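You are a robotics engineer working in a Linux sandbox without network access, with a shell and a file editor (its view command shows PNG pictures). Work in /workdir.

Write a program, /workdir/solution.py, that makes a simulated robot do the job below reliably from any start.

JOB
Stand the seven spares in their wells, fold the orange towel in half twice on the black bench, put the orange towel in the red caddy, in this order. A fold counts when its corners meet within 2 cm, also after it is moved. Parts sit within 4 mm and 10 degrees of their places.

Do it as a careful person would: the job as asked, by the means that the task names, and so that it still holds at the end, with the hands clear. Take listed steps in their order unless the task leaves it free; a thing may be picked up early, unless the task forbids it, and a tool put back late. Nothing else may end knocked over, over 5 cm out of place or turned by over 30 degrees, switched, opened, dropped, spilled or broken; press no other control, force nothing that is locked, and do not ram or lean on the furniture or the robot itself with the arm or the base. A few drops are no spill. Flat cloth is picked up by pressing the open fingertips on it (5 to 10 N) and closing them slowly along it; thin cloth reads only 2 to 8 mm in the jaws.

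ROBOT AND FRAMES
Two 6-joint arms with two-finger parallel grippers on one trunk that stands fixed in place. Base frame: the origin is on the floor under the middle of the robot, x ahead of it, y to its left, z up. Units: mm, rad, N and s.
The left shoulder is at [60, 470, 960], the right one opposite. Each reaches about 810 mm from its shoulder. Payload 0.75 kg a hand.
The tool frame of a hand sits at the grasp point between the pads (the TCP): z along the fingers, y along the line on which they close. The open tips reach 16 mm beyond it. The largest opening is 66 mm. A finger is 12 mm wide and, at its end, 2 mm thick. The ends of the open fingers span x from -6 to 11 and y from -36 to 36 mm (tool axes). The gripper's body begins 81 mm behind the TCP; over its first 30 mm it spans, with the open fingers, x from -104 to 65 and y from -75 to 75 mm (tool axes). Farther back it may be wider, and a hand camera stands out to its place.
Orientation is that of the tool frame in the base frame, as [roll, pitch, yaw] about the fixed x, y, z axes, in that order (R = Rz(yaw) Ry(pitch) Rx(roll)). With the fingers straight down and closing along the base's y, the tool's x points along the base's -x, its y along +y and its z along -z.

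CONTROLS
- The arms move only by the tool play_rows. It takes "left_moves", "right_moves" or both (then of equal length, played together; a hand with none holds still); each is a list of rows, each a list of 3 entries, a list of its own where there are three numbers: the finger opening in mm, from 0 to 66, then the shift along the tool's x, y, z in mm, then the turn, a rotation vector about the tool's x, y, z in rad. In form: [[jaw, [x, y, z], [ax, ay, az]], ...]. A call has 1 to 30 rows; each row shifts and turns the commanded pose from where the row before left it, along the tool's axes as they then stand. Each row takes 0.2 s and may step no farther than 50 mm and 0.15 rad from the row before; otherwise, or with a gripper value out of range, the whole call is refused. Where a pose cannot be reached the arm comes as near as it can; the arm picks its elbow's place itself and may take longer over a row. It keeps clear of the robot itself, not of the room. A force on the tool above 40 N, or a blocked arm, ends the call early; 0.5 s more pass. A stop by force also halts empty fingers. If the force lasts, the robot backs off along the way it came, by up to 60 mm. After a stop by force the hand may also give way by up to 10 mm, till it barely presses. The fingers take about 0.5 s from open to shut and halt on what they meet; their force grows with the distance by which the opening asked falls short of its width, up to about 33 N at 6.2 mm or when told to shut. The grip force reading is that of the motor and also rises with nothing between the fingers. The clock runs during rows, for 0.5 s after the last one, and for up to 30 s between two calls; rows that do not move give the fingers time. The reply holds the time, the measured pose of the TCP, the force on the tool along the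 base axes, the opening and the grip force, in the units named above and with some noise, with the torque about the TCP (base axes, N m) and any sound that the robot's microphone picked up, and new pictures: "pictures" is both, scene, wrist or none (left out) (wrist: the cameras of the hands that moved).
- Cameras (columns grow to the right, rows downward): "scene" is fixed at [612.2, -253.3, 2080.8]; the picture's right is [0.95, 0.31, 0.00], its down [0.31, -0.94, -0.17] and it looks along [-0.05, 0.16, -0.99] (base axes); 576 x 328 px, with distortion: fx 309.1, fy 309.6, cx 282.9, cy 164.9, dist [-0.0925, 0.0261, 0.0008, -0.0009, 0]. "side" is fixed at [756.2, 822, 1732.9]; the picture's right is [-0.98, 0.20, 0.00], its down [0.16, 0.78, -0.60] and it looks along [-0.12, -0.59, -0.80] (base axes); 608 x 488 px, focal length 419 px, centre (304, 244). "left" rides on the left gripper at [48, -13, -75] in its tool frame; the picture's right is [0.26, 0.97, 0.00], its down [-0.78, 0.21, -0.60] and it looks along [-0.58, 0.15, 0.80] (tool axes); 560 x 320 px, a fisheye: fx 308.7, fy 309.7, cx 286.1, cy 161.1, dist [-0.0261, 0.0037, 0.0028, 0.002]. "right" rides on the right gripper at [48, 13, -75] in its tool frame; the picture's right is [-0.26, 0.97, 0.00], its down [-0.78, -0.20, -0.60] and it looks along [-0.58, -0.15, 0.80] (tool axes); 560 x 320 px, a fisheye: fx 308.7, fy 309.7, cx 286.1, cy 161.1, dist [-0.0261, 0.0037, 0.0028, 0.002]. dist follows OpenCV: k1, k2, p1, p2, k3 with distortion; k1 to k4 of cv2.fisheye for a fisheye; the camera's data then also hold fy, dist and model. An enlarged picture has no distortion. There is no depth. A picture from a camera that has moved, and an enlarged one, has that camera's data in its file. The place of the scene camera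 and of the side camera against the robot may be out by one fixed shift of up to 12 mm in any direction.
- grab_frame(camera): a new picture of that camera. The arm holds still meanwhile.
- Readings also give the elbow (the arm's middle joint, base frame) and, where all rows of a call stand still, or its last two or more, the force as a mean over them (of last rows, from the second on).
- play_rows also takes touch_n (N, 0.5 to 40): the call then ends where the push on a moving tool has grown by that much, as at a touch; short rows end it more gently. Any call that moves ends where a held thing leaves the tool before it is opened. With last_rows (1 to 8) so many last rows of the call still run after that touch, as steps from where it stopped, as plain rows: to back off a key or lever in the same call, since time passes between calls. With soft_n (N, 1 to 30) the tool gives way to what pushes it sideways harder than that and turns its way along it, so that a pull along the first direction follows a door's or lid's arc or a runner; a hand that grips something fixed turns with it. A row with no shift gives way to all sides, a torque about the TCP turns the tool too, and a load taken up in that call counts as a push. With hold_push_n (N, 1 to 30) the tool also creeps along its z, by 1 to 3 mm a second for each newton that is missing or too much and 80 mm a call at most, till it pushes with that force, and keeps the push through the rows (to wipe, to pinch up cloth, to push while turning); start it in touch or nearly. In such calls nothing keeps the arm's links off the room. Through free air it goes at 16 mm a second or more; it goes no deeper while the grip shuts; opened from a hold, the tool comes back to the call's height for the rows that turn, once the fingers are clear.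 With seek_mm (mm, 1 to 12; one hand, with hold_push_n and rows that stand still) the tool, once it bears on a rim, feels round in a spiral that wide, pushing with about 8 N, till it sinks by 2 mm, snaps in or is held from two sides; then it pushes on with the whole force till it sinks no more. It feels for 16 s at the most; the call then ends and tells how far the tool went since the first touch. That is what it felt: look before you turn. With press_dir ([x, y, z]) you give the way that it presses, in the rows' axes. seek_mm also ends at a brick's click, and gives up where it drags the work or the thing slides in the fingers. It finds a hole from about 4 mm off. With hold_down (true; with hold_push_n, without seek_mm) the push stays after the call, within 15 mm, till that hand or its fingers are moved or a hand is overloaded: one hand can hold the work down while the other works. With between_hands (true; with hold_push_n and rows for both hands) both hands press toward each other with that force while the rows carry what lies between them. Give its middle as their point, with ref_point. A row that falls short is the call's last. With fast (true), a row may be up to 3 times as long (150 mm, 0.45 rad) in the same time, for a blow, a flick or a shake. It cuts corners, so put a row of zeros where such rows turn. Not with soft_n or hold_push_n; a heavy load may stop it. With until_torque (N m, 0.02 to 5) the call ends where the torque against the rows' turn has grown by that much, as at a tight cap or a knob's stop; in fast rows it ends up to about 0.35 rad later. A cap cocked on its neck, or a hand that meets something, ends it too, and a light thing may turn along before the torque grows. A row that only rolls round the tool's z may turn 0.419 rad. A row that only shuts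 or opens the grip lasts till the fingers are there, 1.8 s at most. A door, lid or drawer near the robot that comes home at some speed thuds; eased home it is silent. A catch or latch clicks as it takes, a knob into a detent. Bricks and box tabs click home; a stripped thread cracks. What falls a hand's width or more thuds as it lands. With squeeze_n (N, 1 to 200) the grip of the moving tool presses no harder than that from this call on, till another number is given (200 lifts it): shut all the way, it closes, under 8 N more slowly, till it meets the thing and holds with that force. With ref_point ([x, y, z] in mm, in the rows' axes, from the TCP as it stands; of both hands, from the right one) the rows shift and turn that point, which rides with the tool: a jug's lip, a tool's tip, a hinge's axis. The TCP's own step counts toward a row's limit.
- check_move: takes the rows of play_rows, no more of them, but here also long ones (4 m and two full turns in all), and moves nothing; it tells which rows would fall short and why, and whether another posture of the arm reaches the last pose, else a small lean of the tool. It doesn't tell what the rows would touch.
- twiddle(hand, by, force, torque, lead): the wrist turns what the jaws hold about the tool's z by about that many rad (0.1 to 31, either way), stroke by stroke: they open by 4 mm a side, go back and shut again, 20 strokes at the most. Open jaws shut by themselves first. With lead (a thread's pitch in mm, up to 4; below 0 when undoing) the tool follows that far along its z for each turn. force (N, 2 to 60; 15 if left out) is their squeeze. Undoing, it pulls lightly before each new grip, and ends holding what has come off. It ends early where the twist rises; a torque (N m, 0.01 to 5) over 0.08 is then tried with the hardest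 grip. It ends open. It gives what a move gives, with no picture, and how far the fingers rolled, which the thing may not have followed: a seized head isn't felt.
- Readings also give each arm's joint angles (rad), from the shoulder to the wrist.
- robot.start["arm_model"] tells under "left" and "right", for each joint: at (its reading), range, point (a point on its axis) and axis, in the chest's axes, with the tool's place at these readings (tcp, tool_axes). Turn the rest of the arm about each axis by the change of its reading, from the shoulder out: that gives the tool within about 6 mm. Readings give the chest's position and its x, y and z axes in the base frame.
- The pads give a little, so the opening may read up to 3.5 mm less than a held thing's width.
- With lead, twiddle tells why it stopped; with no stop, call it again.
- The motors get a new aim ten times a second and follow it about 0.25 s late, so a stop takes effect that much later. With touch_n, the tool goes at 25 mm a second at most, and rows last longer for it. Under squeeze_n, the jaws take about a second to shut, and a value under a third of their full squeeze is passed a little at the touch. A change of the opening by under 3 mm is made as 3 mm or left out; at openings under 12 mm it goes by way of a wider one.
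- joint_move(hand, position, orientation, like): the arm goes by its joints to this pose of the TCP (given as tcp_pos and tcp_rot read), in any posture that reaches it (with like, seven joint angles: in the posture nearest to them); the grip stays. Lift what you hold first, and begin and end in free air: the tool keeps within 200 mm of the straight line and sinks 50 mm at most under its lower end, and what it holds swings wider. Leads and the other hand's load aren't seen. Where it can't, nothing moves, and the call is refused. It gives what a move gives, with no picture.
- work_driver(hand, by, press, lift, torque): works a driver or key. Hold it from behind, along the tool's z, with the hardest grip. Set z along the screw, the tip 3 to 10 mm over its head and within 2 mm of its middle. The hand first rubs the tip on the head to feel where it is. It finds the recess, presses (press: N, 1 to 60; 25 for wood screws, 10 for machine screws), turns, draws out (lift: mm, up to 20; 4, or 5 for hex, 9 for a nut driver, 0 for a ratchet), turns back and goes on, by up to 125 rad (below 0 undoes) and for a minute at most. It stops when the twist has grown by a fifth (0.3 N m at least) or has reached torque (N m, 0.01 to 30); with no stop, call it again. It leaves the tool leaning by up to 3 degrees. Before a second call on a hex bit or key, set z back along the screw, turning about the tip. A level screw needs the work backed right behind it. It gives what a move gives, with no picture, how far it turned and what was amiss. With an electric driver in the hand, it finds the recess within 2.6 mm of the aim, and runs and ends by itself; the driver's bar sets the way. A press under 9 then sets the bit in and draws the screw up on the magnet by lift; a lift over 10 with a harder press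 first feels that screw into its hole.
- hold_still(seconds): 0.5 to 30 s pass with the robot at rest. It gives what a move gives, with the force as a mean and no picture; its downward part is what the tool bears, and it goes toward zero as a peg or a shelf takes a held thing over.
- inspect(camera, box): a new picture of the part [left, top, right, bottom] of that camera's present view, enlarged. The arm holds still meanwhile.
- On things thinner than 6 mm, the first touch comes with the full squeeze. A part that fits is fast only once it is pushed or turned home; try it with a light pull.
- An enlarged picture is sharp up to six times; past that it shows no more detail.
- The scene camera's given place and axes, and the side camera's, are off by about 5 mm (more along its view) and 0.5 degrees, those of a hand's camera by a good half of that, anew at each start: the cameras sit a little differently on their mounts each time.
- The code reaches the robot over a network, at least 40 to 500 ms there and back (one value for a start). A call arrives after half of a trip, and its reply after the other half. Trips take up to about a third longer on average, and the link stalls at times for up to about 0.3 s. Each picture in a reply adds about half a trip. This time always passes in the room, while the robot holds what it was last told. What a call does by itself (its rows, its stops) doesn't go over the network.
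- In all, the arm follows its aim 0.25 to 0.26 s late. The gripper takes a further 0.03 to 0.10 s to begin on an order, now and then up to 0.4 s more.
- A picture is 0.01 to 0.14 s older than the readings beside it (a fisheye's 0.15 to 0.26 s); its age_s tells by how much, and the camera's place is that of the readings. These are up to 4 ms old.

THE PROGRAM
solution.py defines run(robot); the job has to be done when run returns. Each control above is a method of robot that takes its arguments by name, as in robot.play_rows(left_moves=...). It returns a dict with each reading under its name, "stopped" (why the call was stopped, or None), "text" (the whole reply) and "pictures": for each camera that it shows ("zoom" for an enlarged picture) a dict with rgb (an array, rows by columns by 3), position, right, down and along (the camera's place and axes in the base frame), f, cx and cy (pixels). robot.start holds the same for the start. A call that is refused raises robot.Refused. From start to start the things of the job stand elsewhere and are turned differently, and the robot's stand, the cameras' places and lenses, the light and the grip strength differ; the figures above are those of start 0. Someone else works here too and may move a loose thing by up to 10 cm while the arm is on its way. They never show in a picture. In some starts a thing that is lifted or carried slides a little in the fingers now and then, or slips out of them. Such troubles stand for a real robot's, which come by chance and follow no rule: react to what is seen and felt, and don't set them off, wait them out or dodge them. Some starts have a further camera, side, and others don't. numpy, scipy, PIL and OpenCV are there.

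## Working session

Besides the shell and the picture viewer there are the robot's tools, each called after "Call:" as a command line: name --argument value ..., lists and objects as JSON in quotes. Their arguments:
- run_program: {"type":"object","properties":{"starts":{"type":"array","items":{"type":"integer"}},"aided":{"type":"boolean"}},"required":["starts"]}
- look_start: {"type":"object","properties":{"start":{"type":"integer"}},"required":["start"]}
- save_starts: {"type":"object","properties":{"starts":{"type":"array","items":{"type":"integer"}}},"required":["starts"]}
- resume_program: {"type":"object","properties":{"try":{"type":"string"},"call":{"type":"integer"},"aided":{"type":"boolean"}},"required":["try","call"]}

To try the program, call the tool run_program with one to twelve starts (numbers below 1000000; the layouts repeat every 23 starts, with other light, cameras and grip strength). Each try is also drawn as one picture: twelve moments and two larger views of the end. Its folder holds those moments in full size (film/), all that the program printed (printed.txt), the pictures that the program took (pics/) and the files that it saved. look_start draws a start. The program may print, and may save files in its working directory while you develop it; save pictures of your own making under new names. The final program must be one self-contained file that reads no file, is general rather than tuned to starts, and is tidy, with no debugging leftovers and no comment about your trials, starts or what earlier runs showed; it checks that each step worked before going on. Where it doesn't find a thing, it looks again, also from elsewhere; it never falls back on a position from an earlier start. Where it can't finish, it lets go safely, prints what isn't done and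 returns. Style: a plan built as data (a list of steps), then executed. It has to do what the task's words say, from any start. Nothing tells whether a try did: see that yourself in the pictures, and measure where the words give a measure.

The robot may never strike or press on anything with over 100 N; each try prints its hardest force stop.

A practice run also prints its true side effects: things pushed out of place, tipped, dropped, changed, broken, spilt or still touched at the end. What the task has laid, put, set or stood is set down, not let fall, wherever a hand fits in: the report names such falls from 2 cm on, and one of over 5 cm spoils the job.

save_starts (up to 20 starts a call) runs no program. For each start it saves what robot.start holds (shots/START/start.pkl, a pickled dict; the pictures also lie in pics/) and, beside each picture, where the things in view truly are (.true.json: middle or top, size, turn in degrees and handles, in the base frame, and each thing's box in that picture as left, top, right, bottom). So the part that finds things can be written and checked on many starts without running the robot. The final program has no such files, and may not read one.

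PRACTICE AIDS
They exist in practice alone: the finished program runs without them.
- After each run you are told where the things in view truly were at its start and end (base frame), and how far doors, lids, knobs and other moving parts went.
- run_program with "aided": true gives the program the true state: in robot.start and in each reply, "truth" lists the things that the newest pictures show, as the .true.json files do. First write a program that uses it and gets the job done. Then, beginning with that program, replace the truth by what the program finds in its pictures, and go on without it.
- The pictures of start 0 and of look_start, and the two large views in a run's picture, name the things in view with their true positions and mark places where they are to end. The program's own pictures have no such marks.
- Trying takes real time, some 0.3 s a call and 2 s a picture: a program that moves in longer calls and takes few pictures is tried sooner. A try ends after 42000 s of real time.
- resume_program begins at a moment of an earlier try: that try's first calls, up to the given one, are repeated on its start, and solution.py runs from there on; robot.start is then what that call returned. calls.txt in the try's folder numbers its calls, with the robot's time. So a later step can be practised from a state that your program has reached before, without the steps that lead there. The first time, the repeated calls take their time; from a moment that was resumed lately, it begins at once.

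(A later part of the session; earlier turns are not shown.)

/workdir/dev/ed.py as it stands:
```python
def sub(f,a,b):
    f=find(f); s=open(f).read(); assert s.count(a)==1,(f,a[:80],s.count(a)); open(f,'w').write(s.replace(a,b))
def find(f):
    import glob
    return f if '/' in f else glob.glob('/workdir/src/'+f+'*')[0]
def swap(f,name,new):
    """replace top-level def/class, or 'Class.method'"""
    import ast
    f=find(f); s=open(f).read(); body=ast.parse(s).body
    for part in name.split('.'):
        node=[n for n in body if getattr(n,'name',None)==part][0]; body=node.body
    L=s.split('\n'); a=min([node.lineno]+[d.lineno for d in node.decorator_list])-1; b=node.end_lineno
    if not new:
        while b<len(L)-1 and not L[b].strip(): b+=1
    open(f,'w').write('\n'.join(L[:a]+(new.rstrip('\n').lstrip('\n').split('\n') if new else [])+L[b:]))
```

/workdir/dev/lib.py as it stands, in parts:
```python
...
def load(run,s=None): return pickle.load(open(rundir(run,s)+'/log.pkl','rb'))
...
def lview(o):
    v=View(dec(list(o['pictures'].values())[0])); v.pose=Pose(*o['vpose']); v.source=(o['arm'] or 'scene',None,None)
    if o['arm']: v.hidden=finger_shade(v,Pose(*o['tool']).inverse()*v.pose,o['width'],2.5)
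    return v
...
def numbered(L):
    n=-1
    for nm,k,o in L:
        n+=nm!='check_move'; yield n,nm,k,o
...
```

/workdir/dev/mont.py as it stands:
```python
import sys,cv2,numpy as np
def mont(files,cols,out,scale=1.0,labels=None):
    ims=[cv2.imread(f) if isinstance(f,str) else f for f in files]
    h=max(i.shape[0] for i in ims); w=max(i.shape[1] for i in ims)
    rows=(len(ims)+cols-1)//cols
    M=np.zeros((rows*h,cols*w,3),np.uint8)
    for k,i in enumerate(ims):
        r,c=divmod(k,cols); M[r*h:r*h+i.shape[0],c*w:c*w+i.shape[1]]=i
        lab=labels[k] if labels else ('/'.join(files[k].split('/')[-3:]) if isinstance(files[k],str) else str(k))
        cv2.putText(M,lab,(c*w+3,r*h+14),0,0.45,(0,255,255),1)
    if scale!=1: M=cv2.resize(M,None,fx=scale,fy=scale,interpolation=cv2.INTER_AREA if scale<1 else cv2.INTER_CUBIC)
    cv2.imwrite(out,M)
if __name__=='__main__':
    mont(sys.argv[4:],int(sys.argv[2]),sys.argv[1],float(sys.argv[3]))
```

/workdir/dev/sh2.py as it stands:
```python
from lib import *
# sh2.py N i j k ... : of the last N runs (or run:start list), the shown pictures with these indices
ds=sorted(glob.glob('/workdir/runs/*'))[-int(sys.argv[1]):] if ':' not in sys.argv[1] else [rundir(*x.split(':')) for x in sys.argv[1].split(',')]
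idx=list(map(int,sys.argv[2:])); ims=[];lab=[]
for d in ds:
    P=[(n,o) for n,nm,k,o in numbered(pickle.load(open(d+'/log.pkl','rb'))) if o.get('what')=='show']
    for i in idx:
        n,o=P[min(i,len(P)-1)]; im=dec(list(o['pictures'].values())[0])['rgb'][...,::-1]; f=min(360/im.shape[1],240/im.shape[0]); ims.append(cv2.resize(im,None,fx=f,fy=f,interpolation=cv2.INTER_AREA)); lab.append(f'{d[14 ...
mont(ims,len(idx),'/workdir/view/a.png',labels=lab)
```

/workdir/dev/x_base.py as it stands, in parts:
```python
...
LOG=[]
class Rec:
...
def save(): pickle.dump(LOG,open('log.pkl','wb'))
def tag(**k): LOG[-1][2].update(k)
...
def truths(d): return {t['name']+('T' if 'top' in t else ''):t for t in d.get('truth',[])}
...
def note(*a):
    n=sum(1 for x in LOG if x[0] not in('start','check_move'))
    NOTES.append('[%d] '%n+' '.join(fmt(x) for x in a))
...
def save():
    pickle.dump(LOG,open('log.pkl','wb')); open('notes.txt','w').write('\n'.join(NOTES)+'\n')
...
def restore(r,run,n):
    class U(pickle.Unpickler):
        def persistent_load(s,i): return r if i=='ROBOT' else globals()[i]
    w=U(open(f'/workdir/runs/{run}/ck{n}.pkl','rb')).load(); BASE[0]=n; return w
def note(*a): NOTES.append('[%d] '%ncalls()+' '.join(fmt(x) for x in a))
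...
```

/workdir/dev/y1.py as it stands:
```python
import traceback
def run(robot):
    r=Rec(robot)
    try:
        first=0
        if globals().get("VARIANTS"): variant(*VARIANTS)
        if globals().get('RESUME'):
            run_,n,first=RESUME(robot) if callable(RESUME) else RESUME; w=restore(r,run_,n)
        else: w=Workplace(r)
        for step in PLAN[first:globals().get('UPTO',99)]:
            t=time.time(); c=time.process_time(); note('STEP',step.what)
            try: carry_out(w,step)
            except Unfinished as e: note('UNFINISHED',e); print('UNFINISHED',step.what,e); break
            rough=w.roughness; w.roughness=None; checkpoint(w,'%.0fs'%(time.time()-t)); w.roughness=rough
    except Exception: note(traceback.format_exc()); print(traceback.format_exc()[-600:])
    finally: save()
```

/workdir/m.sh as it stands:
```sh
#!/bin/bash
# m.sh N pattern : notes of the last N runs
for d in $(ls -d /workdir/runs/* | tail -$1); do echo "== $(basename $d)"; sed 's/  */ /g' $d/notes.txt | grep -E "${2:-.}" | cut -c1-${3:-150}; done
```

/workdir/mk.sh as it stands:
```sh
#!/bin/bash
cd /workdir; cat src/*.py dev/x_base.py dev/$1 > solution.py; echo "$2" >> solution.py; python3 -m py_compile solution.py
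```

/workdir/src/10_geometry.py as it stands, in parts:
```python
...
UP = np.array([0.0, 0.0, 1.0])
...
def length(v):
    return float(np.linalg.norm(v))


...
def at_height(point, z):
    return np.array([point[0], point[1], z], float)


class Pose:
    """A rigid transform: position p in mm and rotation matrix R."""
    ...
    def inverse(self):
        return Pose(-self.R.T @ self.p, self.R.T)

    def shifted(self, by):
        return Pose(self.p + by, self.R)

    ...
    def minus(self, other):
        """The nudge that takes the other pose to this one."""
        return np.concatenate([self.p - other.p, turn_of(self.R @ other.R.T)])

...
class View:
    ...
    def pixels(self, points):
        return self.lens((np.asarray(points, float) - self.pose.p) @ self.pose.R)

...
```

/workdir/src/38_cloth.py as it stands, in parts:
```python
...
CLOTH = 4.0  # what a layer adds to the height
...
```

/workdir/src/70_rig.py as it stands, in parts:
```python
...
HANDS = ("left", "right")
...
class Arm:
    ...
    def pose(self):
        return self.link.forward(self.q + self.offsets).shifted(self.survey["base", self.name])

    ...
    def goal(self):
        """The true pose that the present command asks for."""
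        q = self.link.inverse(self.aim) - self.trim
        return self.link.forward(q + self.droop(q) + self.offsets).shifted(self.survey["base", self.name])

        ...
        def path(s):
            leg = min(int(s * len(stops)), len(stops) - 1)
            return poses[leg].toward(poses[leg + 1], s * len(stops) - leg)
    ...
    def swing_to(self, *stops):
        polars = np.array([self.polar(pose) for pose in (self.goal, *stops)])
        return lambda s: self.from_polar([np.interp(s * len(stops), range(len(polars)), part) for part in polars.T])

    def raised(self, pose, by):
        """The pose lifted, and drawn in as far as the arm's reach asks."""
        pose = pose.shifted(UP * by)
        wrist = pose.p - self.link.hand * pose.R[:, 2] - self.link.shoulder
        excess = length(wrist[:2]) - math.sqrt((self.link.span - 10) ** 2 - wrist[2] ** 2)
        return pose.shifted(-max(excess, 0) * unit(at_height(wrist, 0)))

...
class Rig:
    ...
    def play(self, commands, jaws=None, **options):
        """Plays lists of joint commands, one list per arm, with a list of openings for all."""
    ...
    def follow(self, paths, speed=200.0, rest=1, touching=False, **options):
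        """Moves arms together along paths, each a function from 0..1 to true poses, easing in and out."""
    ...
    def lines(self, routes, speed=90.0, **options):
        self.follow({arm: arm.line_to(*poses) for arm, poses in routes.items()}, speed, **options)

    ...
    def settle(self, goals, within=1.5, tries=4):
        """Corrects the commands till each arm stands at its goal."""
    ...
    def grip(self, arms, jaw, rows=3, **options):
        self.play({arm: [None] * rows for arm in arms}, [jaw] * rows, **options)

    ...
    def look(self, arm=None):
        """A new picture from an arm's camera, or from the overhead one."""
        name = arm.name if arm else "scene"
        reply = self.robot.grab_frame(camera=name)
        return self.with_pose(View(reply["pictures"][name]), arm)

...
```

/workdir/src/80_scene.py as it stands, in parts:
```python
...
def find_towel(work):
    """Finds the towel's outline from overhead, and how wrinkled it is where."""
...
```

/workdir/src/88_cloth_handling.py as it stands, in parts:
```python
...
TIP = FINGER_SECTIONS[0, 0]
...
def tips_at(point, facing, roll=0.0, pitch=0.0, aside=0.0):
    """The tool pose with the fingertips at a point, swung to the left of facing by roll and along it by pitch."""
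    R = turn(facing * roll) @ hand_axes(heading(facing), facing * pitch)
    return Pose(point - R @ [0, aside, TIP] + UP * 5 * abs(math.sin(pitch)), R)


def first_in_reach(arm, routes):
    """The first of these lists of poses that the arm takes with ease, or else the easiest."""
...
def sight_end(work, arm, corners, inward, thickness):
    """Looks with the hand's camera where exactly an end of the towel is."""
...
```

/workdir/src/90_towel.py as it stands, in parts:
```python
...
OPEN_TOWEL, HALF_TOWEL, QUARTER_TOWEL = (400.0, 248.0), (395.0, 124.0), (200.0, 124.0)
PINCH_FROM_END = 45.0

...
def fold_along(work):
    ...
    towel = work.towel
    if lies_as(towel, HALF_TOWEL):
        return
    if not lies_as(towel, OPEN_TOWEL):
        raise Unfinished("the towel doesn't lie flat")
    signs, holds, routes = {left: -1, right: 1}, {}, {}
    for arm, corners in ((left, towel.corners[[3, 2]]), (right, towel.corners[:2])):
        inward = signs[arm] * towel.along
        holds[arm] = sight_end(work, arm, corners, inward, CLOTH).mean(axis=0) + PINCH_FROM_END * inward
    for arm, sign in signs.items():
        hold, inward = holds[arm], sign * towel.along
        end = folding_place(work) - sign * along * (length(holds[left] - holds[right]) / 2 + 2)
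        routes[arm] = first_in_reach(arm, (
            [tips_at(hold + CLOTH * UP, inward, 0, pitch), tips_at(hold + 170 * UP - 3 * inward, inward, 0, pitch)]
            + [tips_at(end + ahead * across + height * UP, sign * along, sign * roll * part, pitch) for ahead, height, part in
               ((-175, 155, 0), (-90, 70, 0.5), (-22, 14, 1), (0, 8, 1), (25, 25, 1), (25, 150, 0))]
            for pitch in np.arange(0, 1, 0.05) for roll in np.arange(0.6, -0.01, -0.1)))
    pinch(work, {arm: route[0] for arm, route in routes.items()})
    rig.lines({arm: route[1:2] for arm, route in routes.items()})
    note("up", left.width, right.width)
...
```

Call:
resume_program --try "046_start115" --call 508 --aided true

```text
start 115: the program ran to its end; ended at 1030 s after 27 calls; force stops 0; side effects: none; picture: runs/048_start115/film.png
truly, at the start (base frame, mm): grease pot middle [616.0, 389.0, 765.0], turned 169.0 degrees; small descaler bottle middle [665.0, 169.0, 783.0], turned -12.0 degrees; yellow thermostat carton middle [484.0, 342.0, 776.0], turned 51.0 degrees; drain valve middle [375.0, 391.0, 769.0], turned 23.0 degrees; anode rod middle [540.0, 325.0, 790.0], turned -77.0 degrees; sealant stick middle [389.0, 493.0, 777.0], turned 89.0 degrees; blue lamp carton middle [492.0, 274.0, 769.0], turned 52.0 degrees; orange towel middle [505.0, 7.0, 746.0], its own corners [[385.0, -198.0, 744.0], [638.0, -187.0, 746.0], [619.0, 211.0, 744.0], [375.0, 200.0, 744.0]], 97% lying open; black bench top [664.0, -25.0, 741.0], turned -92.0 degrees; red caddy top [513.0, -415.0, 745.0], turned -92.0 degrees; red caddy middle [515.0, -379.0, 756.0], turned -92.0 degrees
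truly, at the end (base frame, mm): grease pot middle [659.0, -274.0, 769.0], turned 122.0 degrees; small descaler bottle middle [604.0, -271.0, 787.0], turned -45.0 degrees; yellow thermostat carton middle [558.0, -270.0, 780.0], turned 88.0 degrees; drain valve middle [512.0, -267.0, 773.0], turned -52.0 degrees; anode rod middle [467.0, -266.0, 794.0], turned -141.0 degrees; sealant stick middle [423.0, -264.0, 781.0], turned 25.0 degrees; blue lamp carton middle [379.0, -262.0, 773.0], turned -3.0 degrees; orange towel middle [424.0, 23.0, 748.0], its own corners [[363.0, -177.0, 750.0], [362.0, -165.0, 744.0], [400.0, 228.0, 745.0], [363.0, 218.0, 744.0]], 52% lying open; black bench top [664.0, -25.0, 741.0], turned -92.0 degrees; red caddy top [513.0, -415.0, 745.0], turned -92.0 degrees
```

```bash
cd /workdir; ./m.sh 2 "VARI|pinched|up |TRUE|towel \[|MISHAP"; cd dev; python3 sh2.py 2 0 1
```

```text
== 047_start115
[0] VARIANT {'PINCH_FROM_END': 20}
[511] towel [ 379.7 -206.1 637.5 -198.3 619.5 206.6 380.3 198.7] 404.95 [257.9 239.3] 0.00
[511] TRUE ((385 -198 1) (638 -187 3) (619 211 1) (375 200 1)) 0.97 gaps (253 244 398 398 471 468)
[524] pinched (([-1.7 1.1 2.2] 4.50) ([-1.4 -3.2 2. ] 4.20))
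[526] up 4.00 4.00
[533] towel [ 344.2 -179.6 476.3 -184.8 502.7 214. 371.9 225.2] 402.72 [132.1 131.2] 52.00
[533] TRUE ((359 -172 7) (362 -170 1) (389 228 1) (380 226 5)) 0.52 gaps (4 9 399 399 401 396)
== 048_start115
[0] VARIANT {'PINCH_FROM_END': 30}
[511] towel [ 379.6 -206.1 637.5 -198.2 619.5 206.6 380.3 198.8] 404.95 [258. 239.3] 0.00
[511] TRUE ((385 -198 1) (638 -187 3) (619 211 1) (375 200 1)) 0.97 gaps (253 244 398 398 471 468)
[526] pinched (([-3.9 3.4 2.1] 3.80) ([-1.9 -3.4 1.9] 4.80))
[528] up 3.80 4.60
[535] towel [ 344.3 -185.8 478.8 -188. 487.7 213.9 361.9 230.7] 409.38 [134.5 126.3] 808.00
[535] TRUE ((363 -177 7) (362 -165 1) (400 228 2) (363 218 1)) 0.52 gaps (12 38 395 395 407 383)
```

View /workdir/view/a.png

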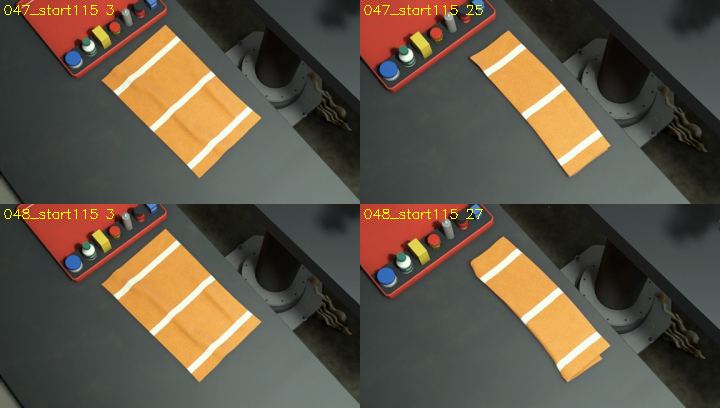

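```bash
cd /workdir; ./m.sh 2 "end |STOP|pressed|reach"; cd dev; cat > t.py <<'EOF'
from lib import *
for run in (47,48):
  L=load(run,115); ims=[]
  for n,nm,k,o in numbered(L):
    if 'hold_push_n' in k or (nm=='play_rows' and 13<n<21):
        print(n,len(k['left_moves']),k['left_moves'][0][0],k.get('hold_push_n'),o['clock'],*[(np.array(o[h+'_tcp_pos']),o[h+'_width'],np.array(o[h+'_contact_force'])) for h in HANDS],(o['stopped'] or '')[:60])
    if o.get('what')=='end':
        v=lview(o); im=v.rgb[...,::-1].copy()
        for p in v.pixels(np.vstack([o['corners'],o['corners'].mean(0)])): cv2.circle(im,tuple(p.round().astype(int).tolist()),2,(0,255,0),-1)
        ims.append(im)
mont(ims,2,'/workdir/view/a.png')
EOF
python3 t.py | sed 's/array//g; s/  */ /g'
```

```text
== 047_start115
[513] end left [382.2 195.7 628.3 204.3] [ 1.9 -3. 8.8 -2.3]
[516] end right [ 382.1 -205.5 639.7 -198.6] [ 2.4 0.6 2.2 -0.3]
[522] pressed ([-0.1 -0.9 2.2] [-0.2 -1.9 2.3])
== 048_start115
[513] end left [381.9 195.8 628.8 204.3] [ 1.6 -3. 9.4 -2.3]
[516] end right [ 382.2 -205.4 640.4 -197.7] [2.6 0.7 2.9 0.5]
[522] pressed ([-1.1 0.1 2.4] [-0.3 0.4 2.4])
[523] STOPPED stopped in row 5 (left hand): the held thing left the tool; the commanded pose is now the (18.90 19.20)
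[524] STOPPED stopped in row 1 (right hand): the held thing left the tool; the commanded pose is now the (13.40 15.70)
14 8 36.0 7.0 991.7 (([503.2, 183.7, 760.1]), 35.2, ([-4.6, 3.9, 9.2])) (([ 514.2, -172.1, 758.9]), 34.9, ([-4.4, -3.7, 9.1])) 
15 12 36.0 7.0 996.2 (([505.2, 182.1, 760.1]), 4.5, ([-1.5, 2.5, 9.5])) (([ 515.4, -170.8, 759.3]), 4.2, ([-0.9, -0.8, 8.5])) 
16 3 0.0 None 997.8 (([505.2, 182.1, 760.1]), 4.5, ([-1.8, 1.5, 8.6])) (([ 515.4, -170.8, 759.3]), 4.2, ([-1.1, -1.2, 8. ])) 
17 6 0.0 None 1000.0 (([506.2, 182.6, 775.3]), 4.0, ([-0.1, 0.2, -1.8])) (([ 515.4, -170.4, 773.6]), 4.0, ([-0.5, -0.2, -1.8])) 
18 12 0.0 None 1003.3 (([502.2, 184.9, 928.1]), 4.0, ([ 0. , -2. , -1.9])) (([ 510.4, -172. , 926.4]), 4.0, ([ 0.1, 1.7, -2.7])) 
19 15 0.0 None 1007.2 (([322.7, 209.5, 913.9]), 4.0, ([ 2.7, -4. , -0.3])) (([ 301.9, -147.7, 915.5]), 4.0, ([ 1.5, 3.4, -1.2])) 
20 17 0.0 None 1011.6 (([496.4, 197. , 768.2]), 4.2, ([-6.8, 2.3, 1.6])) (([ 476.5, -157. , 764.4]), 4.5, ([-5.5, -2.5, 3.7])) 
14 8 36.0 7.0 991.8 (([504.8, 172.7, 759.9]), 35.0, ([-5.2, 4.3, 9.6])) (([ 512. , -161.5, 758.8]), 35.0, ([-5.4, -4.1, 9.1])) 
15 12 36.0 7.0 994.1 (([505.1, 171.8, 760.5]), 18.9, ([-0.8, 1.4, 2.6])) (([ 513.4, -160.6, 759.5]), 19.2, ([-0.9, 0.3, 4.9])) stopped in row 5 (left hand): the held thing left the tool; 
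16 7 16.0 7.0 995.4 (([505. , 171.7, 760.7]), 13.4, ([-0.4, 0.1, 2.7])) (([ 513.6, -160.8, 759.7]), 15.7, ([-1.7, -1.2, 4.5])) stopped in row 1 (right hand): the held thing left the tool;
17 6 12.0 7.0 1003.1 (([508.2, 170. , 760.1]), 3.8, ([-2.3, 2.3, 8.7])) (([ 515.7, -159.8, 759.3]), 4.8, ([-4.9, -2.9, 8.4])) 
18 3 0.0 None 1004.6 (([508.1, 170. , 760.1]), 3.8, ([-1.7, 0.6, 8.5])) (([ 515.7, -159.8, 759.3]), 4.8, ([-4.1, -3.2, 8.3])) 
19 6 0.0 None 1006.8 (([507. , 170.8, 769.7]), 3.8, ([ 0. , -0.3, -0.8])) (([ 515.3, -159.3, 769.6]), 4.8, ([ 1.3, 1.7, -2. ])) 
20 12 0.0 None 1010.1 (([503. , 172.8, 928. ]), 3.8, ([ 0.5, -1.8, -2.1])) (([ 509.4, -161.8, 924.2]), 4.6, ([ 0.5, 2.6, -1.9])) 
```

View /workdir/view/a.png

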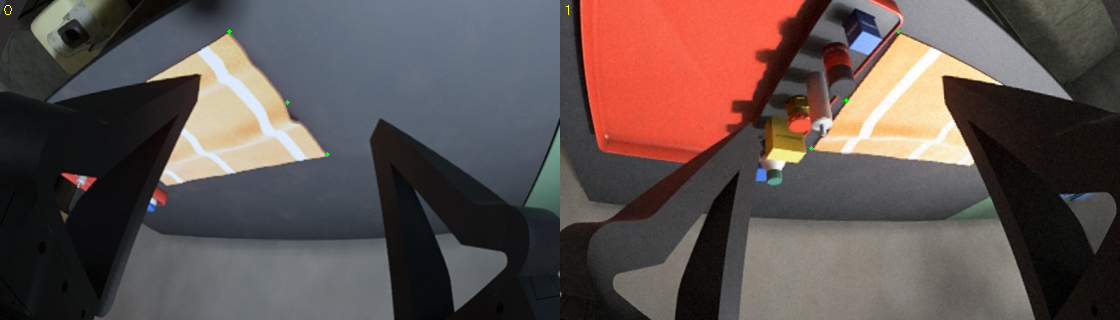

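```bash
cd /workdir/dev; cat > t.py <<'EOF'
from lib import *
for d in sorted(glob.glob('/workdir/runs/*')):
    if not os.path.exists(d+'/log.pkl'): continue
    try: L=pickle.load(open(d+'/log.pkl','rb'))
    except Exception: continue
    out=[]
    for n,nm,k,o in numbered(L):
        m=k.get('left_moves') or k.get('right_moves')
        if m and 'hold_push_n' in k and m[-1][0]==0 and (m[0][0]>0 or 0):
            out.append('%d>%d/%d f%g w%s %s'%(m[0][0],m[1][0],len(m),k['hold_push_n'],[o[h+'_width'] for h in HANDS if h+'_moves' in k],(o['stopped'] or '')[11:30]))
        elif o.get('stopped') and 'held' in o['stopped'] and int(d[14:17])>32 and m[-1][0]==0 and min(o[h+'_width'] for h in HANDS)<20 and n>0: out.append('other@%d %s'%(n,[o[h+'_width'] for h in HANDS if h+'_moves' in k]))
    if out: print(d[14:],*out,sep=' | ')
EOF
python3 t.py; grep -h "TRUE" ../runs/046_start128/notes.txt | sed -n 2,3p
```

```text
009_start21 | 40>35/12 f7 w[7.8]  | 40>35/12 f7 w[5.9] 
012_start1 | 40>35/12 f7 w[3.6, 5.8] row 9 (right hand):
013_start1 | 40>35/12 f7 w[3.8, 3.4] 
014_start1 | 50>44/12 f7 w[4.1] 
015_start1 | 50>44/12 f20 w[6.7]  | 64>56/12 f3 w[6.2]  | 56>49/12 f8 w[7.0] 
017_start1 | 36>32/12 f7 w[3.8, 3.6] 
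019_start1 | 36>32/12 f7 w[3.8, 4.3] 
020_start1 | 36>32/12 f7 w[26.6, 26.9] row 3 (left hand): 
022_start1 | 32>28/11 f7 w[20.9, 22.6] row 3 (right hand): | 20>16/8 f7 w[17.5, 18.7] row 1 (right hand): | 16>12/7 f7 w[16.6, 15.1] row 1 (right hand): | 16>12/7 f7 w[11.5, 11.8] row 2 (right hand): | 8>4/5 f7 w[3.6, 8.9] row 2 (left hand):  | 8>4/5 f7 w[3.6, 8.9] row 2 (left hand): 
033_start57 | 36>32/12 f7 w[26.9, 26.2] row 3 (left hand):  | 24>20/9 f7 w[3.7, 3.7] 
046_start115 | other@203 [0.0] | 36>32/12 f7 w[3.0, 4.2] 
046_start128 | other@70 [0.0] | other@403 [0.0] | 36>32/12 f7 w[27.4, 27.8] row 3 (left hand):  | 24>20/9 f7 w[22.6, 24.4] row 1 (left hand):  | 20>16/8 f7 w[11.1, 9.6] row 4 (left hand):  | 4>0/4 f7 w[4.1, 4.4] row 1 (left hand): 
046_start47 | other@283 [0.0]
047_start115 | 36>32/12 f7 w[4.5, 4.2] 
048_start115 | 36>32/12 f7 w[18.9, 19.2] row 5 (left hand):  | 16>12/7 f7 w[13.4, 15.7] row 1 (right hand): | 12>8/6 f7 w[3.8, 4.8] 
[643] TRUE ((352 -126 5) (360 -126 1) (329 269 1) (326 270 6)) 0.52 gaps (8 3 396 397 396 397)
[645] TRUE ((352 -126 5) (360 -126 1) (329 269 1) (326 270 6)) 0.52 gaps (8 3 396 397 396 397)
```

```bash
cd /workdir/dev; cat > y3.py <<'EOF'
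import traceback
def tc(w):
    w.rig.look(); return np.array(truths(LOG[-1][2])['orange towel']['own_corners'])
def run(robot):
    r=Rec(robot)
    try:
        run_,n,first=RESUME(robot) if callable(RESUME) else RESUME; w=restore(r,run_,n); rig=w.rig; left,right=w.arms
        find_towel(w); towel=w.towel; c0=tc(w); off={}; rnd=np.random.default_rng(n)
        idx={left:[3,2],right:[0,1]}; signs={left:-1,right:1}
        for arm in idx: off[arm]=sight_end(w,arm,towel.corners[idx[arm]],signs[arm]*towel.along,CLOTH).mean(0)-at_height(c0[idx[arm]].mean(0),0)
        for i,(J,F,mode) in enumerate(TESTS):
            goals={}
            for arm in idx:
                inward=signs[arm]*towel.along; hold=at_height(c0[idx[arm]].mean(0),0)+off[arm]+inward*(24+rnd.uniform(-4,4))+towel.across*rnd.uniform(-4,4)
                goals[arm]=first_in_reach(arm,([tips_at(hold+CLOTH*UP,inward,0,p),tips_at(hold+170*UP,inward,0,p)] for p in np.arange(0,1,.05)))[0]; arm.jaw=J
            if i==0: rig.follow({arm: arm.swing_to(arm.raised(goal, 150)) for arm, goal in goals.items()})
            rig.lines({arm: [goal.shifted(UP * 18)] for arm, goal in goals.items()}, rest=2)
            rig.settle({arm: goal.shifted(UP * 18) for arm, goal in goals.items()}, 1.5, 2)
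            rig.lines({arm: [arm.goal.shifted(-UP * 16)] for arm in goals}, 40.0, touching=True)
            rig.play({arm: [None] * 8 for arm in goals}, hold_push_n=F, squeeze_n=200)
            e0={a:(goals[a].inverse()*a.pose).minus(Pose()) for a in goals}; k=len(LOG)
            if mode=='steps': jaws=[*np.arange(J,0,-4),0,0,0]; rig.play({arm: [None] * len(jaws) for arm in goals}, jaws, hold_push_n=F)
            elif mode=='quick': rig.play({arm: [None] * 4 for arm in goals}, [0]*4, hold_push_n=F)
            else: rig.play({arm: [None] * 4 for arm in goals}, [0]*4, hold_push_n=F,squeeze_n=mode)
            k=len(LOG)-k-1; rig.grip(list(goals), 0.0,squeeze_n=200)
            e1={a:(goals[a].inverse()*a.pose).minus(Pose()) for a in goals}; down={a:a.pose for a in goals}
            rig.lines({arm: [arm.pose.shifted(UP * 12)] for arm in goals}, 50.0)
            c1=tc(w)
            for a in goals:
                d=(c1-c0)[idx[a]]@towel.across; rel=(c1[idx[a]]+off[a]-a.pose(TIP*UP))@towel.across
                rig.look(a); tag(what='pinch',rel=rel)
                note('RES',J,F,mode,a.name,'stops',k,'w',a.width,'moved',d,'asym %.1f'%rel.sum(),'roll %.1f %.1f'%(e0[a][3]*57,e1[a][3]*57),'y %.1f %.1f'%(e0[a][1],e1[a][1]))
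            rig.lines({a:[down[a]] for a in goals},40.,touching=True)
            rig.play({arm: [None] * 4 for arm in goals}, hold_push_n=6)
            rig.play({arm: [None] * 10 for arm in goals}, list(np.linspace(4,J+14,10)), hold_push_n=6)
            rig.lines({arm: [arm.pose.shifted(UP * 40)] for arm in goals}, 50.0)
            c0=tc(w); note('widths',length(c0[0]-c0[1]),length(c0[2]-c0[3]))
    except Exception: note(traceback.format_exc()); print(traceback.format_exc()[-600:])
    finally: save()
TESTS=[(36,7,'steps'),(36,12,'steps'),(24,7,'steps'),(24,12,'steps'),(36,10,'quick'),(24,10,'quick'),(36,10,25),(24,10,25),(18,10,25),(36,7,'steps')]
EOF
cd ..; ./mk.sh y3.py "RESUME=('046_start115',508,11)"
```

```text
(no output)
```

Call:
resume_program --try "046_start115" --call 508 --aided true

```text
start 115: the program ran to its end; ended at 1284 s after 166 calls; force stops 0; side effects: none; picture: runs/049_start115/film.png
truly, at the start (base frame, mm): grease pot middle [616.0, 389.0, 765.0], turned 169.0 degrees; small descaler bottle middle [665.0, 169.0, 783.0], turned -12.0 degrees; yellow thermostat carton middle [484.0, 342.0, 776.0], turned 51.0 degrees; drain valve middle [375.0, 391.0, 769.0], turned 23.0 degrees; anode rod middle [540.0, 325.0, 790.0], turned -77.0 degrees; sealant stick middle [389.0, 493.0, 777.0], turned 89.0 degrees; blue lamp carton middle [492.0, 274.0, 769.0], turned 52.0 degrees; orange towel middle [505.0, 7.0, 746.0], its own corners [[385.0, -198.0, 744.0], [638.0, -187.0, 746.0], [619.0, 211.0, 744.0], [375.0, 200.0, 744.0]], 97% lying open; black bench top [664.0, -25.0, 741.0], turned -92.0 degrees; red caddy top [513.0, -415.0, 745.0], turned -92.0 degrees; red caddy middle [515.0, -379.0, 756.0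], turned -92.0 degrees
truly, at the end (base frame, mm): grease pot middle [659.0, -274.0, 769.0], turned 122.0 degrees; small descaler bottle middle [604.0, -271.0, 787.0], turned -45.0 degrees; yellow thermostat carton middle [558.0, -270.0, 780.0], turned 88.0 degrees; drain valve middle [512.0, -267.0, 773.0], turned -52.0 degrees; anode rod middle [467.0, -266.0, 794.0], turned -141.0 degrees; sealant stick middle [423.0, -264.0, 781.0], turned 25.0 degrees; blue lamp carton middle [379.0, -262.0, 773.0], turned -3.0 degrees; orange towel middle [521.0, 6.0, 747.0], its own corners [[447.0, -198.0, 744.0], [631.0, -185.0, 747.0], [615.0, 211.0, 744.0], [420.0, 194.0, 744.0]], 81% lying open; black bench top [664.0, -25.0, 741.0], turned -92.0 degrees; red caddy top [513.0, -415.0, 745.0], turned -92.0 degrees; red caddy middle [515.0, -379.0, 756.0], turned -92.0 degrees
```

```bash
cd /workdir; ./m.sh 1 "RES|widths|Err|File" | cut -d' ' -f2-
```

```text
049_start115
RES 36 7 steps left stops 0 w 4.80 moved [12. -6.] asym 9.0 roll -0.1 -0.2 y 0.5 -0.0
RES 36 7 steps right stops 0 w 3.40 moved [ 21. -13.] asym 6.0 roll 0.5 0.8 y -1.8 -3.7
widths 218.29 225.27
RES 36 12 steps left stops 1 w 4.50 moved [13. 0.] asym 0.2 roll -0.4 -1.2 y 2.3 6.3
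RES 36 12 steps right stops 1 w 3.80 moved [22. 0.] asym 5.1 roll 0.5 1.6 y -1.8 -8.4
widths 197.17 213.40
RES 24 7 steps left stops 0 w 0.00 moved [0. 0.] asym 4.0 roll 0.1 -0.3 y -0.2 1.7
RES 24 7 steps right stops 0 w 0.00 moved [0. 0.] asym -15.6 roll 0.2 0.2 y -1.0 -3.3
widths 197.17 213.40
RES 24 12 steps left stops 0 w 6.90 moved [-2. 0.] asym 2.5 roll -0.2 -0.6 y 0.3 1.9
RES 24 12 steps right stops 0 w 0.00 moved [0. 0.] asym -15.1 roll -0.2 0.9 y -0.5 -5.6
widths 196.19 215.39
RES 36 10 quick left stops 0 w 6.70 moved [7. 0.] asym -9.0 roll 0.1 -0.5 y -0.3 2.7
RES 36 10 quick right stops 0 w 3.50 moved [13.9 1. ] asym 4.3 roll 0.1 0.3 y -0.8 -2.4
widths 184.28 209.47
RES 24 10 quick left stops 0 w 0.00 moved [0. 0.] asym -2.4 roll -0.0 -0.6 y -1.4 1.8
RES 24 10 quick right stops 0 w 0.00 moved [0. 0.] asym -14.6 roll 0.2 0.5 y -2.3 -3.9
widths 189.40 209.54
RES 36 10 25 left stops 0 w 0.00 moved [0. 0.] asym -14.4 roll 0.1 -1.0 y 0.3 5.5
RES 36 10 25 right stops 0 w 4.20 moved [-1. 0.] asym -14.6 roll -0.0 0.5 y 0.7 -2.4
widths 190.39 211.61
RES 24 10 25 left stops 0 w 6.70 moved [-2. 1.] asym 3.0 roll 0.4 0.2 y -1.5 -0.9
RES 24 10 25 right stops 0 w 0.00 moved [0. 0.] asym -2.7 roll -0.2 0.1 y 2.2 -0.0
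widths 190.39 214.60
RES 18 10 25 left stops 0 w 0.00 moved [0. 0.] asym -15.0 roll -0.6 -1.1 y 1.8 5.1
RES 18 10 25 right stops 0 w 0.00 moved [0. 0.] asym -9.3 roll 0.1 0.3 y 0.2 -2.3
widths 190.39 214.60
RES 36 7 steps left stops 0 w 8.20 moved [17. 0.] asym 16.8 roll -0.3 -0.5 y 0.7 1.7
RES 36 7 steps right stops 0 w 7.20 moved [6. 0.] asym 7.0 roll 0.2 0.5 y -0.4 -1.9
widths 184.48 195.74
```

```bash
cd /workdir/dev; python3 - <<'EOF'
from ed import *
sub('90','PINCH_FROM_END = 45.0','PINCH_FROM_END = 24.0\nOFF = dict(left=0, right=0)')
sub('90','''.mean(axis=0) + PINCH_FROM_END * inward
''','''.mean(axis=0) + PINCH_FROM_END * inward + OFF[arm.name] * towel.across
''')
sub('90','holds[right]) / 2 + 2)','holds[right]) / 2 + 5)')
EOF
cd ..; echo 0 > dev/counter; ./mk.sh y1.py "SHOW=2; TRIES=1; RESUME=('046_start115',508,11); UPTO=12; VARIANTS=[dict(OFF=dict(left=a,right=b)) for a,b in ((-6,-6),(-11,3),(-16,-11),(-2,7))]"
```

```text
(no output)
```

Call:
resume_program --try "046_start115" --call 508 --aided true

```text
start 115: the program ran to its end; ended at 1026 s after 26 calls; force stops 0; side effects: none; picture: runs/050_start115/film.png
truly, at the start (base frame, mm): grease pot middle [616.0, 389.0, 765.0], turned 169.0 degrees; small descaler bottle middle [665.0, 169.0, 783.0], turned -12.0 degrees; yellow thermostat carton middle [484.0, 342.0, 776.0], turned 51.0 degrees; drain valve middle [375.0, 391.0, 769.0], turned 23.0 degrees; anode rod middle [540.0, 325.0, 790.0], turned -77.0 degrees; sealant stick middle [389.0, 493.0, 777.0], turned 89.0 degrees; blue lamp carton middle [492.0, 274.0, 769.0], turned 52.0 degrees; orange towel middle [505.0, 7.0, 746.0], its own corners [[385.0, -198.0, 744.0], [638.0, -187.0, 746.0],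 [619.0, 211.0, 744.0], [375.0, 200.0, 744.0]], 97% lying open; black bench top [664.0, -25.0, 741.0], turned -92.0 degrees; red caddy top [513.0, -415.0, 745.0], turned -92.0 degrees; red caddy middle [515.0, -379.0, 756.0], turned -92.0 degrees
truly, at the end (base frame, mm): grease pot middle [659.0, -274.0, 769.0], turned 122.0 degrees; small descaler bottle middle [604.0, -271.0, 787.0], turned -45.0 degrees; yellow thermostat carton middle [558.0, -270.0, 780.0], turned 88.0 degrees; drain valve middle [512.0, -267.0, 773.0], turned -52.0 degrees; anode rod middle [467.0, -266.0, 794.0], turned -141.0 degrees; sealant stick middle [423.0, -264.0, 781.0], turned 25.0 degrees; blue lamp carton middle [379.0, -262.0, 773.0], turned -3.0 degrees; orange towel middle [427.0, 22.0, 748.0], its own corners [[359.0, -175.0, 749.0], [366.0, -169.0, 744.0], [381.0, 225.0, 744.0], [377.0, 223.0, 749.0]], 51% lying open; black bench top [664.0, -25.0, 741.0], turned -92.0 degrees; red caddy top [513.0, -415.0, 745.0], turned -92.0 degrees
```

Call:
resume_program --try "046_start115" --call 508 --aided true

```text
start 115: the program ran to its end; ended at 976 s after 8 calls; force stops 0; side effects: none; picture: runs/051_start115/film.png
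truly, at the start (base frame, mm): grease pot middle [616.0, 389.0, 765.0], turned 169.0 degrees; small descaler bottle middle [665.0, 169.0, 783.0], turned -12.0 degrees; yellow thermostat carton middle [484.0, 342.0, 776.0], turned 51.0 degrees; drain valve middle [375.0, 391.0, 769.0], turned 23.0 degrees; anode rod middle [540.0, 325.0, 790.0], turned -77.0 degrees; sealant stick middle [389.0, 493.0, 777.0], turned 89.0 degrees; blue lamp carton middle [492.0, 274.0, 769.0], turned 52.0 degrees; orange towel middle [505.0, 7.0, 746.0], its own corners [[385.0, -198.0, 744.0], [638.0, -187.0, 746.0], [619.0, 211.0, 744.0], [375.0, 200.0, 744.0]], 97% lying open; black bench top [664.0, -25.0, 741.0], turned -92.0 degrees; red caddy top [513.0, -415.0, 745.0], turned -92.0 degrees; red caddy middle [515.0, -379.0, 756.0], turned -92.0 degrees
truly, at the end (base frame, mm): grease pot middle [659.0, -274.0, 769.0], turned 122.0 degrees; small descaler bottle middle [604.0, -271.0, 787.0], turned -45.0 degrees; yellow thermostat carton middle [558.0, -270.0, 780.0], turned 88.0 degrees; drain valve middle [512.0, -267.0, 773.0], turned -52.0 degrees; anode rod middle [467.0, -266.0, 794.0], turned -141.0 degrees; sealant stick middle [423.0, -264.0, 781.0], turned 25.0 degrees; blue lamp carton middle [379.0, -262.0, 773.0], turned -3.0 degrees; orange towel middle [505.0, 6.0, 746.0], its own corners [[385.0, -198.0, 744.0], [638.0, -187.0, 746.0], [619.0, 211.0, 744.0], [375.0, 200.0, 744.0]], 97% lying open; black bench top [664.0, -25.0, 741.0], turned -92.0 degrees; red caddy top [513.0, -415.0, 745.0], turned -92.0 degrees; red caddy middle [515.0, -379.0, 756.0], turned -92.0 degrees
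While trying to fold the towel in half along its length: the towel isn't where it was seen
UNFINISHED fold the towel in half along its length it went wrong 1 times
```

Call:
resume_program --try "046_start115" --call 508 --aided true

```text
start 115: the program ran to its end; ended at 1005 s after 18 calls; force stops 0; side effects: drip towel is still touched; picture: runs/052_start115/film.png
truly, at the start (base frame, mm): grease pot middle [616.0, 389.0, 765.0], turned 169.0 degrees; small descaler bottle middle [665.0, 169.0, 783.0], turned -12.0 degrees; yellow thermostat carton middle [484.0, 342.0, 776.0], turned 51.0 degrees; drain valve middle [375.0, 391.0, 769.0], turned 23.0 degrees; anode rod middle [540.0, 325.0, 790.0], turned -77.0 degrees; sealant stick middle [389.0, 493.0, 777.0], turned 89.0 degrees; blue lamp carton middle [492.0, 274.0, 769.0], turned 52.0 degrees; orange towel middle [505.0, 7.0, 746.0], its own corners [[385.0, -198.0, 744.0], [638.0, -187.0, 746.0], [619.0, 211.0, 744.0], [375.0, 200.0, 744.0]], 97% lying open; black bench top [664.0, -25.0, 741.0], turned -92.0 degrees; red caddy top [513.0, -415.0, 745.0], turned -92.0 degrees; red caddy middle [515.0, -379.0, 756.0], turned -92.0 degrees
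truly, at the end (base frame, mm): grease pot middle [659.0, -274.0, 769.0], turned 122.0 degrees; small descaler bottle middle [604.0, -271.0, 787.0], turned -45.0 degrees; yellow thermostat carton middle [558.0, -270.0, 780.0], turned 88.0 degrees; drain valve middle [512.0, -267.0, 773.0], turned -52.0 degrees; anode rod middle [467.0, -266.0, 794.0], turned -141.0 degrees; sealant stick middle [423.0, -264.0, 781.0], turned 25.0 degrees; blue lamp carton middle [379.0, -262.0, 773.0], turned -3.0 degrees; orange towel middle [505.0, 7.0, 746.0], its own corners [[389.0, -197.0, 744.0], [638.0, -187.0, 746.0], [612.0, 212.0, 746.0], [390.0, 201.0, 744.0]], 94% lying open; black bench top [664.0, -25.0, 741.0], turned -92.0 degrees; red caddy top [513.0, -415.0, 745.0], turned -92.0 degrees; red caddy middle [515.0, -379.0, 756.0], turned -92.0 degrees
While trying to fold the towel in half along its length: the right hand has no hold of the towel
UNFINISHED fold the towel in half along its length it went wrong 1 times
```

Call:
resume_program --try "046_start115" --call 508 --aided true

```text
start 115: the program ran to its end; ended at 976 s after 8 calls; force stops 0; side effects: none; picture: runs/053_start115/film.png
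truly, at the start (base frame, mm): grease pot middle [616.0, 389.0, 765.0], turned 169.0 degrees; small descaler bottle middle [665.0, 169.0, 783.0], turned -12.0 degrees; yellow thermostat carton middle [484.0, 342.0, 776.0], turned 51.0 degrees; drain valve middle [375.0, 391.0, 769.0], turned 23.0 degrees; anode rod middle [540.0, 325.0, 790.0], turned -77.0 degrees; sealant stick middle [389.0, 493.0, 777.0], turned 89.0 degrees; blue lamp carton middle [492.0, 274.0, 769.0], turned 52.0 degrees; orange towel middle [505.0, 7.0, 746.0], its own corners [[385.0, -198.0, 744.0], [638.0, -187.0, 746.0], [619.0, 211.0, 744.0], [375.0, 200.0, 744.0]], 97% lying open; black bench top [664.0, -25.0, 741.0], turned -92.0 degrees; red caddy top [513.0, -415.0, 745.0], turned -92.0 degrees; red caddy middle [515.0, -379.0, 756.0], turned -92.0 degrees
truly, at the end (base frame, mm): grease pot middle [659.0, -274.0, 769.0], turned 122.0 degrees; small descaler bottle middle [604.0, -271.0, 787.0], turned -45.0 degrees; yellow thermostat carton middle [558.0, -270.0, 780.0], turned 88.0 degrees; drain valve middle [512.0, -267.0, 773.0], turned -52.0 degrees; anode rod middle [467.0, -266.0, 794.0], turned -141.0 degrees; sealant stick middle [423.0, -264.0, 781.0], turned 25.0 degrees; blue lamp carton middle [379.0, -262.0, 773.0], turned -3.0 degrees; orange towel middle [505.0, 6.0, 746.0], its own corners [[385.0, -198.0, 744.0], [638.0, -187.0, 746.0], [619.0, 211.0, 744.0], [375.0, 200.0, 744.0]], 97% lying open; black bench top [664.0, -25.0, 741.0], turned -92.0 degrees; red caddy top [513.0, -415.0, 745.0], turned -92.0 degrees; red caddy middle [515.0, -379.0, 756.0], turned -92.0 degrees
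While trying to fold the towel in half along its length: the towel isn't where it was seen
UNFINISHED fold the towel in half along its length it went wrong 1 times
```

```bash
cd /workdir; for d in $(ls -d runs/* | tail -4); do grep -E "VARI|pinched|TRUE|MISHAP|STOPP" $d/notes.txt | grep -v "0.97 gaps" | sed 's/  */ /g' | cut -c1-110; done; cd dev; python3 - <<'EOF'
from lib import *
ims=[]
for d in sorted(glob.glob('/workdir/runs/*'))[-4:]:
    o=[o for _,_,o in pickle.load(open(d+'/log.pkl','rb')) if o.get('what')=='show'][-1]; ims.append(cv2.resize(lview(o).rgb[...,::-1],(400,228),interpolation=cv2.INTER_AREA))
mont(ims,2,'/workdir/view/a.png')
EOF
```

```text
[0] VARIANT {'OFF': {'left': -6, 'right': -6}}
[522] STOPPED stopped in row 8 (left hand): the held thing left the tool; the commanded pose is now the (10.90
[523] STOPPED stopped in row 1 (left hand): the held thing left the tool; the commanded pose is now the (4.20 
[525] pinched (([-1.4 3.3 2.4] 4.20) ([-1.5 -1.3 2.2] 7.40))
[534] TRUE ((359 -175 6) (366 -169 1) (381 225 1) (377 223 6)) 0.51 gaps (9 4 394 398 401 392)
[0] VARIANT {'OFF': {'left': -11, 'right': 3}}
[516] MISHAP fold the towel in half along its length the towel isn't where it was seen
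[0] VARIANT {'OFF': {'left': -16, 'right': -11}}
[523] STOPPED stopped in row 9 (right hand): the held thing left the tool; the commanded pose is now the (3.80
[525] pinched (([-1.4 -0.3 2.4] 5.00) ([-1.7 -2.8 2.5] 0.00))
[526] MISHAP fold the towel in half along its length the right hand has no hold of the towel
[0] VARIANT {'OFF': {'left': -2, 'right': 7}}
[516] MISHAP fold the towel in half along its length the towel isn't where it was seen
```

View /workdir/view/a.png

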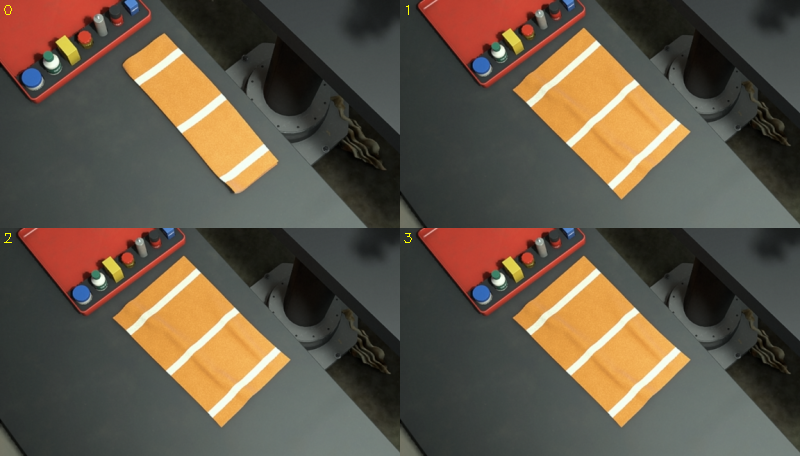

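```bash
cd /workdir/dev; sed -n 1,22p t22.py; cat ../src/40_fingers.py | sed -n 18,43p; grep -n "def ease" -A14 ../src/50_kinematics.py
```

```text
from lib import *
import time,types
def fake(s):
    st,T=shot(s); w=Workplace(types.SimpleNamespace(start=st)); c=tcaddy(T); w.caddy_key=w.survey.new_landmark(c)
    w.top=Outline.rectangle(c*Pose([136,359,0]),BENCH_SIZE); w.towel=Outline.around(np.array(T['orange towel']['corners']),c.R[:,0]); w.roughness=lambda p:0
    w.arms=[a for a in w.rig.arms if w.top.depth(a.link.shoulder)>-700]
    w.spares={n:tspare(T,n) for n in SPARES}; return w,T
if __name__=='__main__':
  for s in map(int,sys.argv[1:]) if sys.argv[1:] else range(23):
    w,T=fake(s); out=''; t=time.time()
    for n in SPARES:
        out+=' | '+n[:3]
        for i in range(4):
            h=next_hop(w,n)
            if not h: out+=' NONE'; w.spares[n]=seat_of(w.caddy,n); break
            out+=' %s%d:%.0f'%(h.arm.name[0],round(np.degrees(np.arccos(-h.grasp.R[2,2]))),h.cost); w.spares[n]=h.goal
            if length(h.goal.p-seat_of(w.caddy,n).p)<1: break
    print(s,'%.0fs'%(time.time()-t),out)
    return cv2.dilate(mask, cv2.getStructuringElement(cv2.MORPH_ELLIPSE, (size, size)))


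def hand_boxes(jaw):
    """The fingers, the gripper's body, its camera and the wrist, as least and greatest corners in the tool's axes."""
    boxes = [((-104, -75, -115), (65, 75, -81)), ((25, -35, -90), (66, 35, -62)), ((-70, -70, -270), (70, 70, -115))]
    sections = np.column_stack([np.interp(np.arange(0, 8.1, 0.5), np.arange(9), column) for column in FINGER_SECTIONS.T])
    for near, far in zip(sections, sections[1:]):
        _, low, high, thick = (near + far) / 2
        for y in (jaw / 2, -jaw / 2 - thick):
            boxes.append(((low, y, far[0]), (high, y + thick, near[0])))
    return np.array(boxes, float)


def box_corners(boxes):
    return np.concatenate([boxes[:, pick, [0, 1, 2]] for pick in itertools.product((0, 1), repeat=3)])


def box_gap(boxes, points):
    """The least distance of these points from the boxes; negative where one is inside."""
    if len(points) == 0:
        return np.inf
    beyond = np.maximum(boxes[:, 0] - points[:, None], points[:, None] - boxes[:, 1])
    return float(np.min(np.linalg.norm(np.maximum(beyond, 0), axis=2) + np.minimum(beyond.max(axis=2), 0)))


55:    def ease(self, pose):
56-        """How far the pose is from the limits of the arm, in rad; negative where it can't be held well."""
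57-        q = self.inverse(pose)
58-        stretch = (self.span - 8 - length(pose.p - self.hand * pose.R[:, 2] - self.shoulder)) / 100
59-        return float(min(np.min(q - self.limits[:, 0]) - 0.12, np.min(self.limits[:, 1] - q) - 0.12,
60-                         q[4] - 0.2, 1.9 - abs(q[3]), stretch))
61-
62-
```

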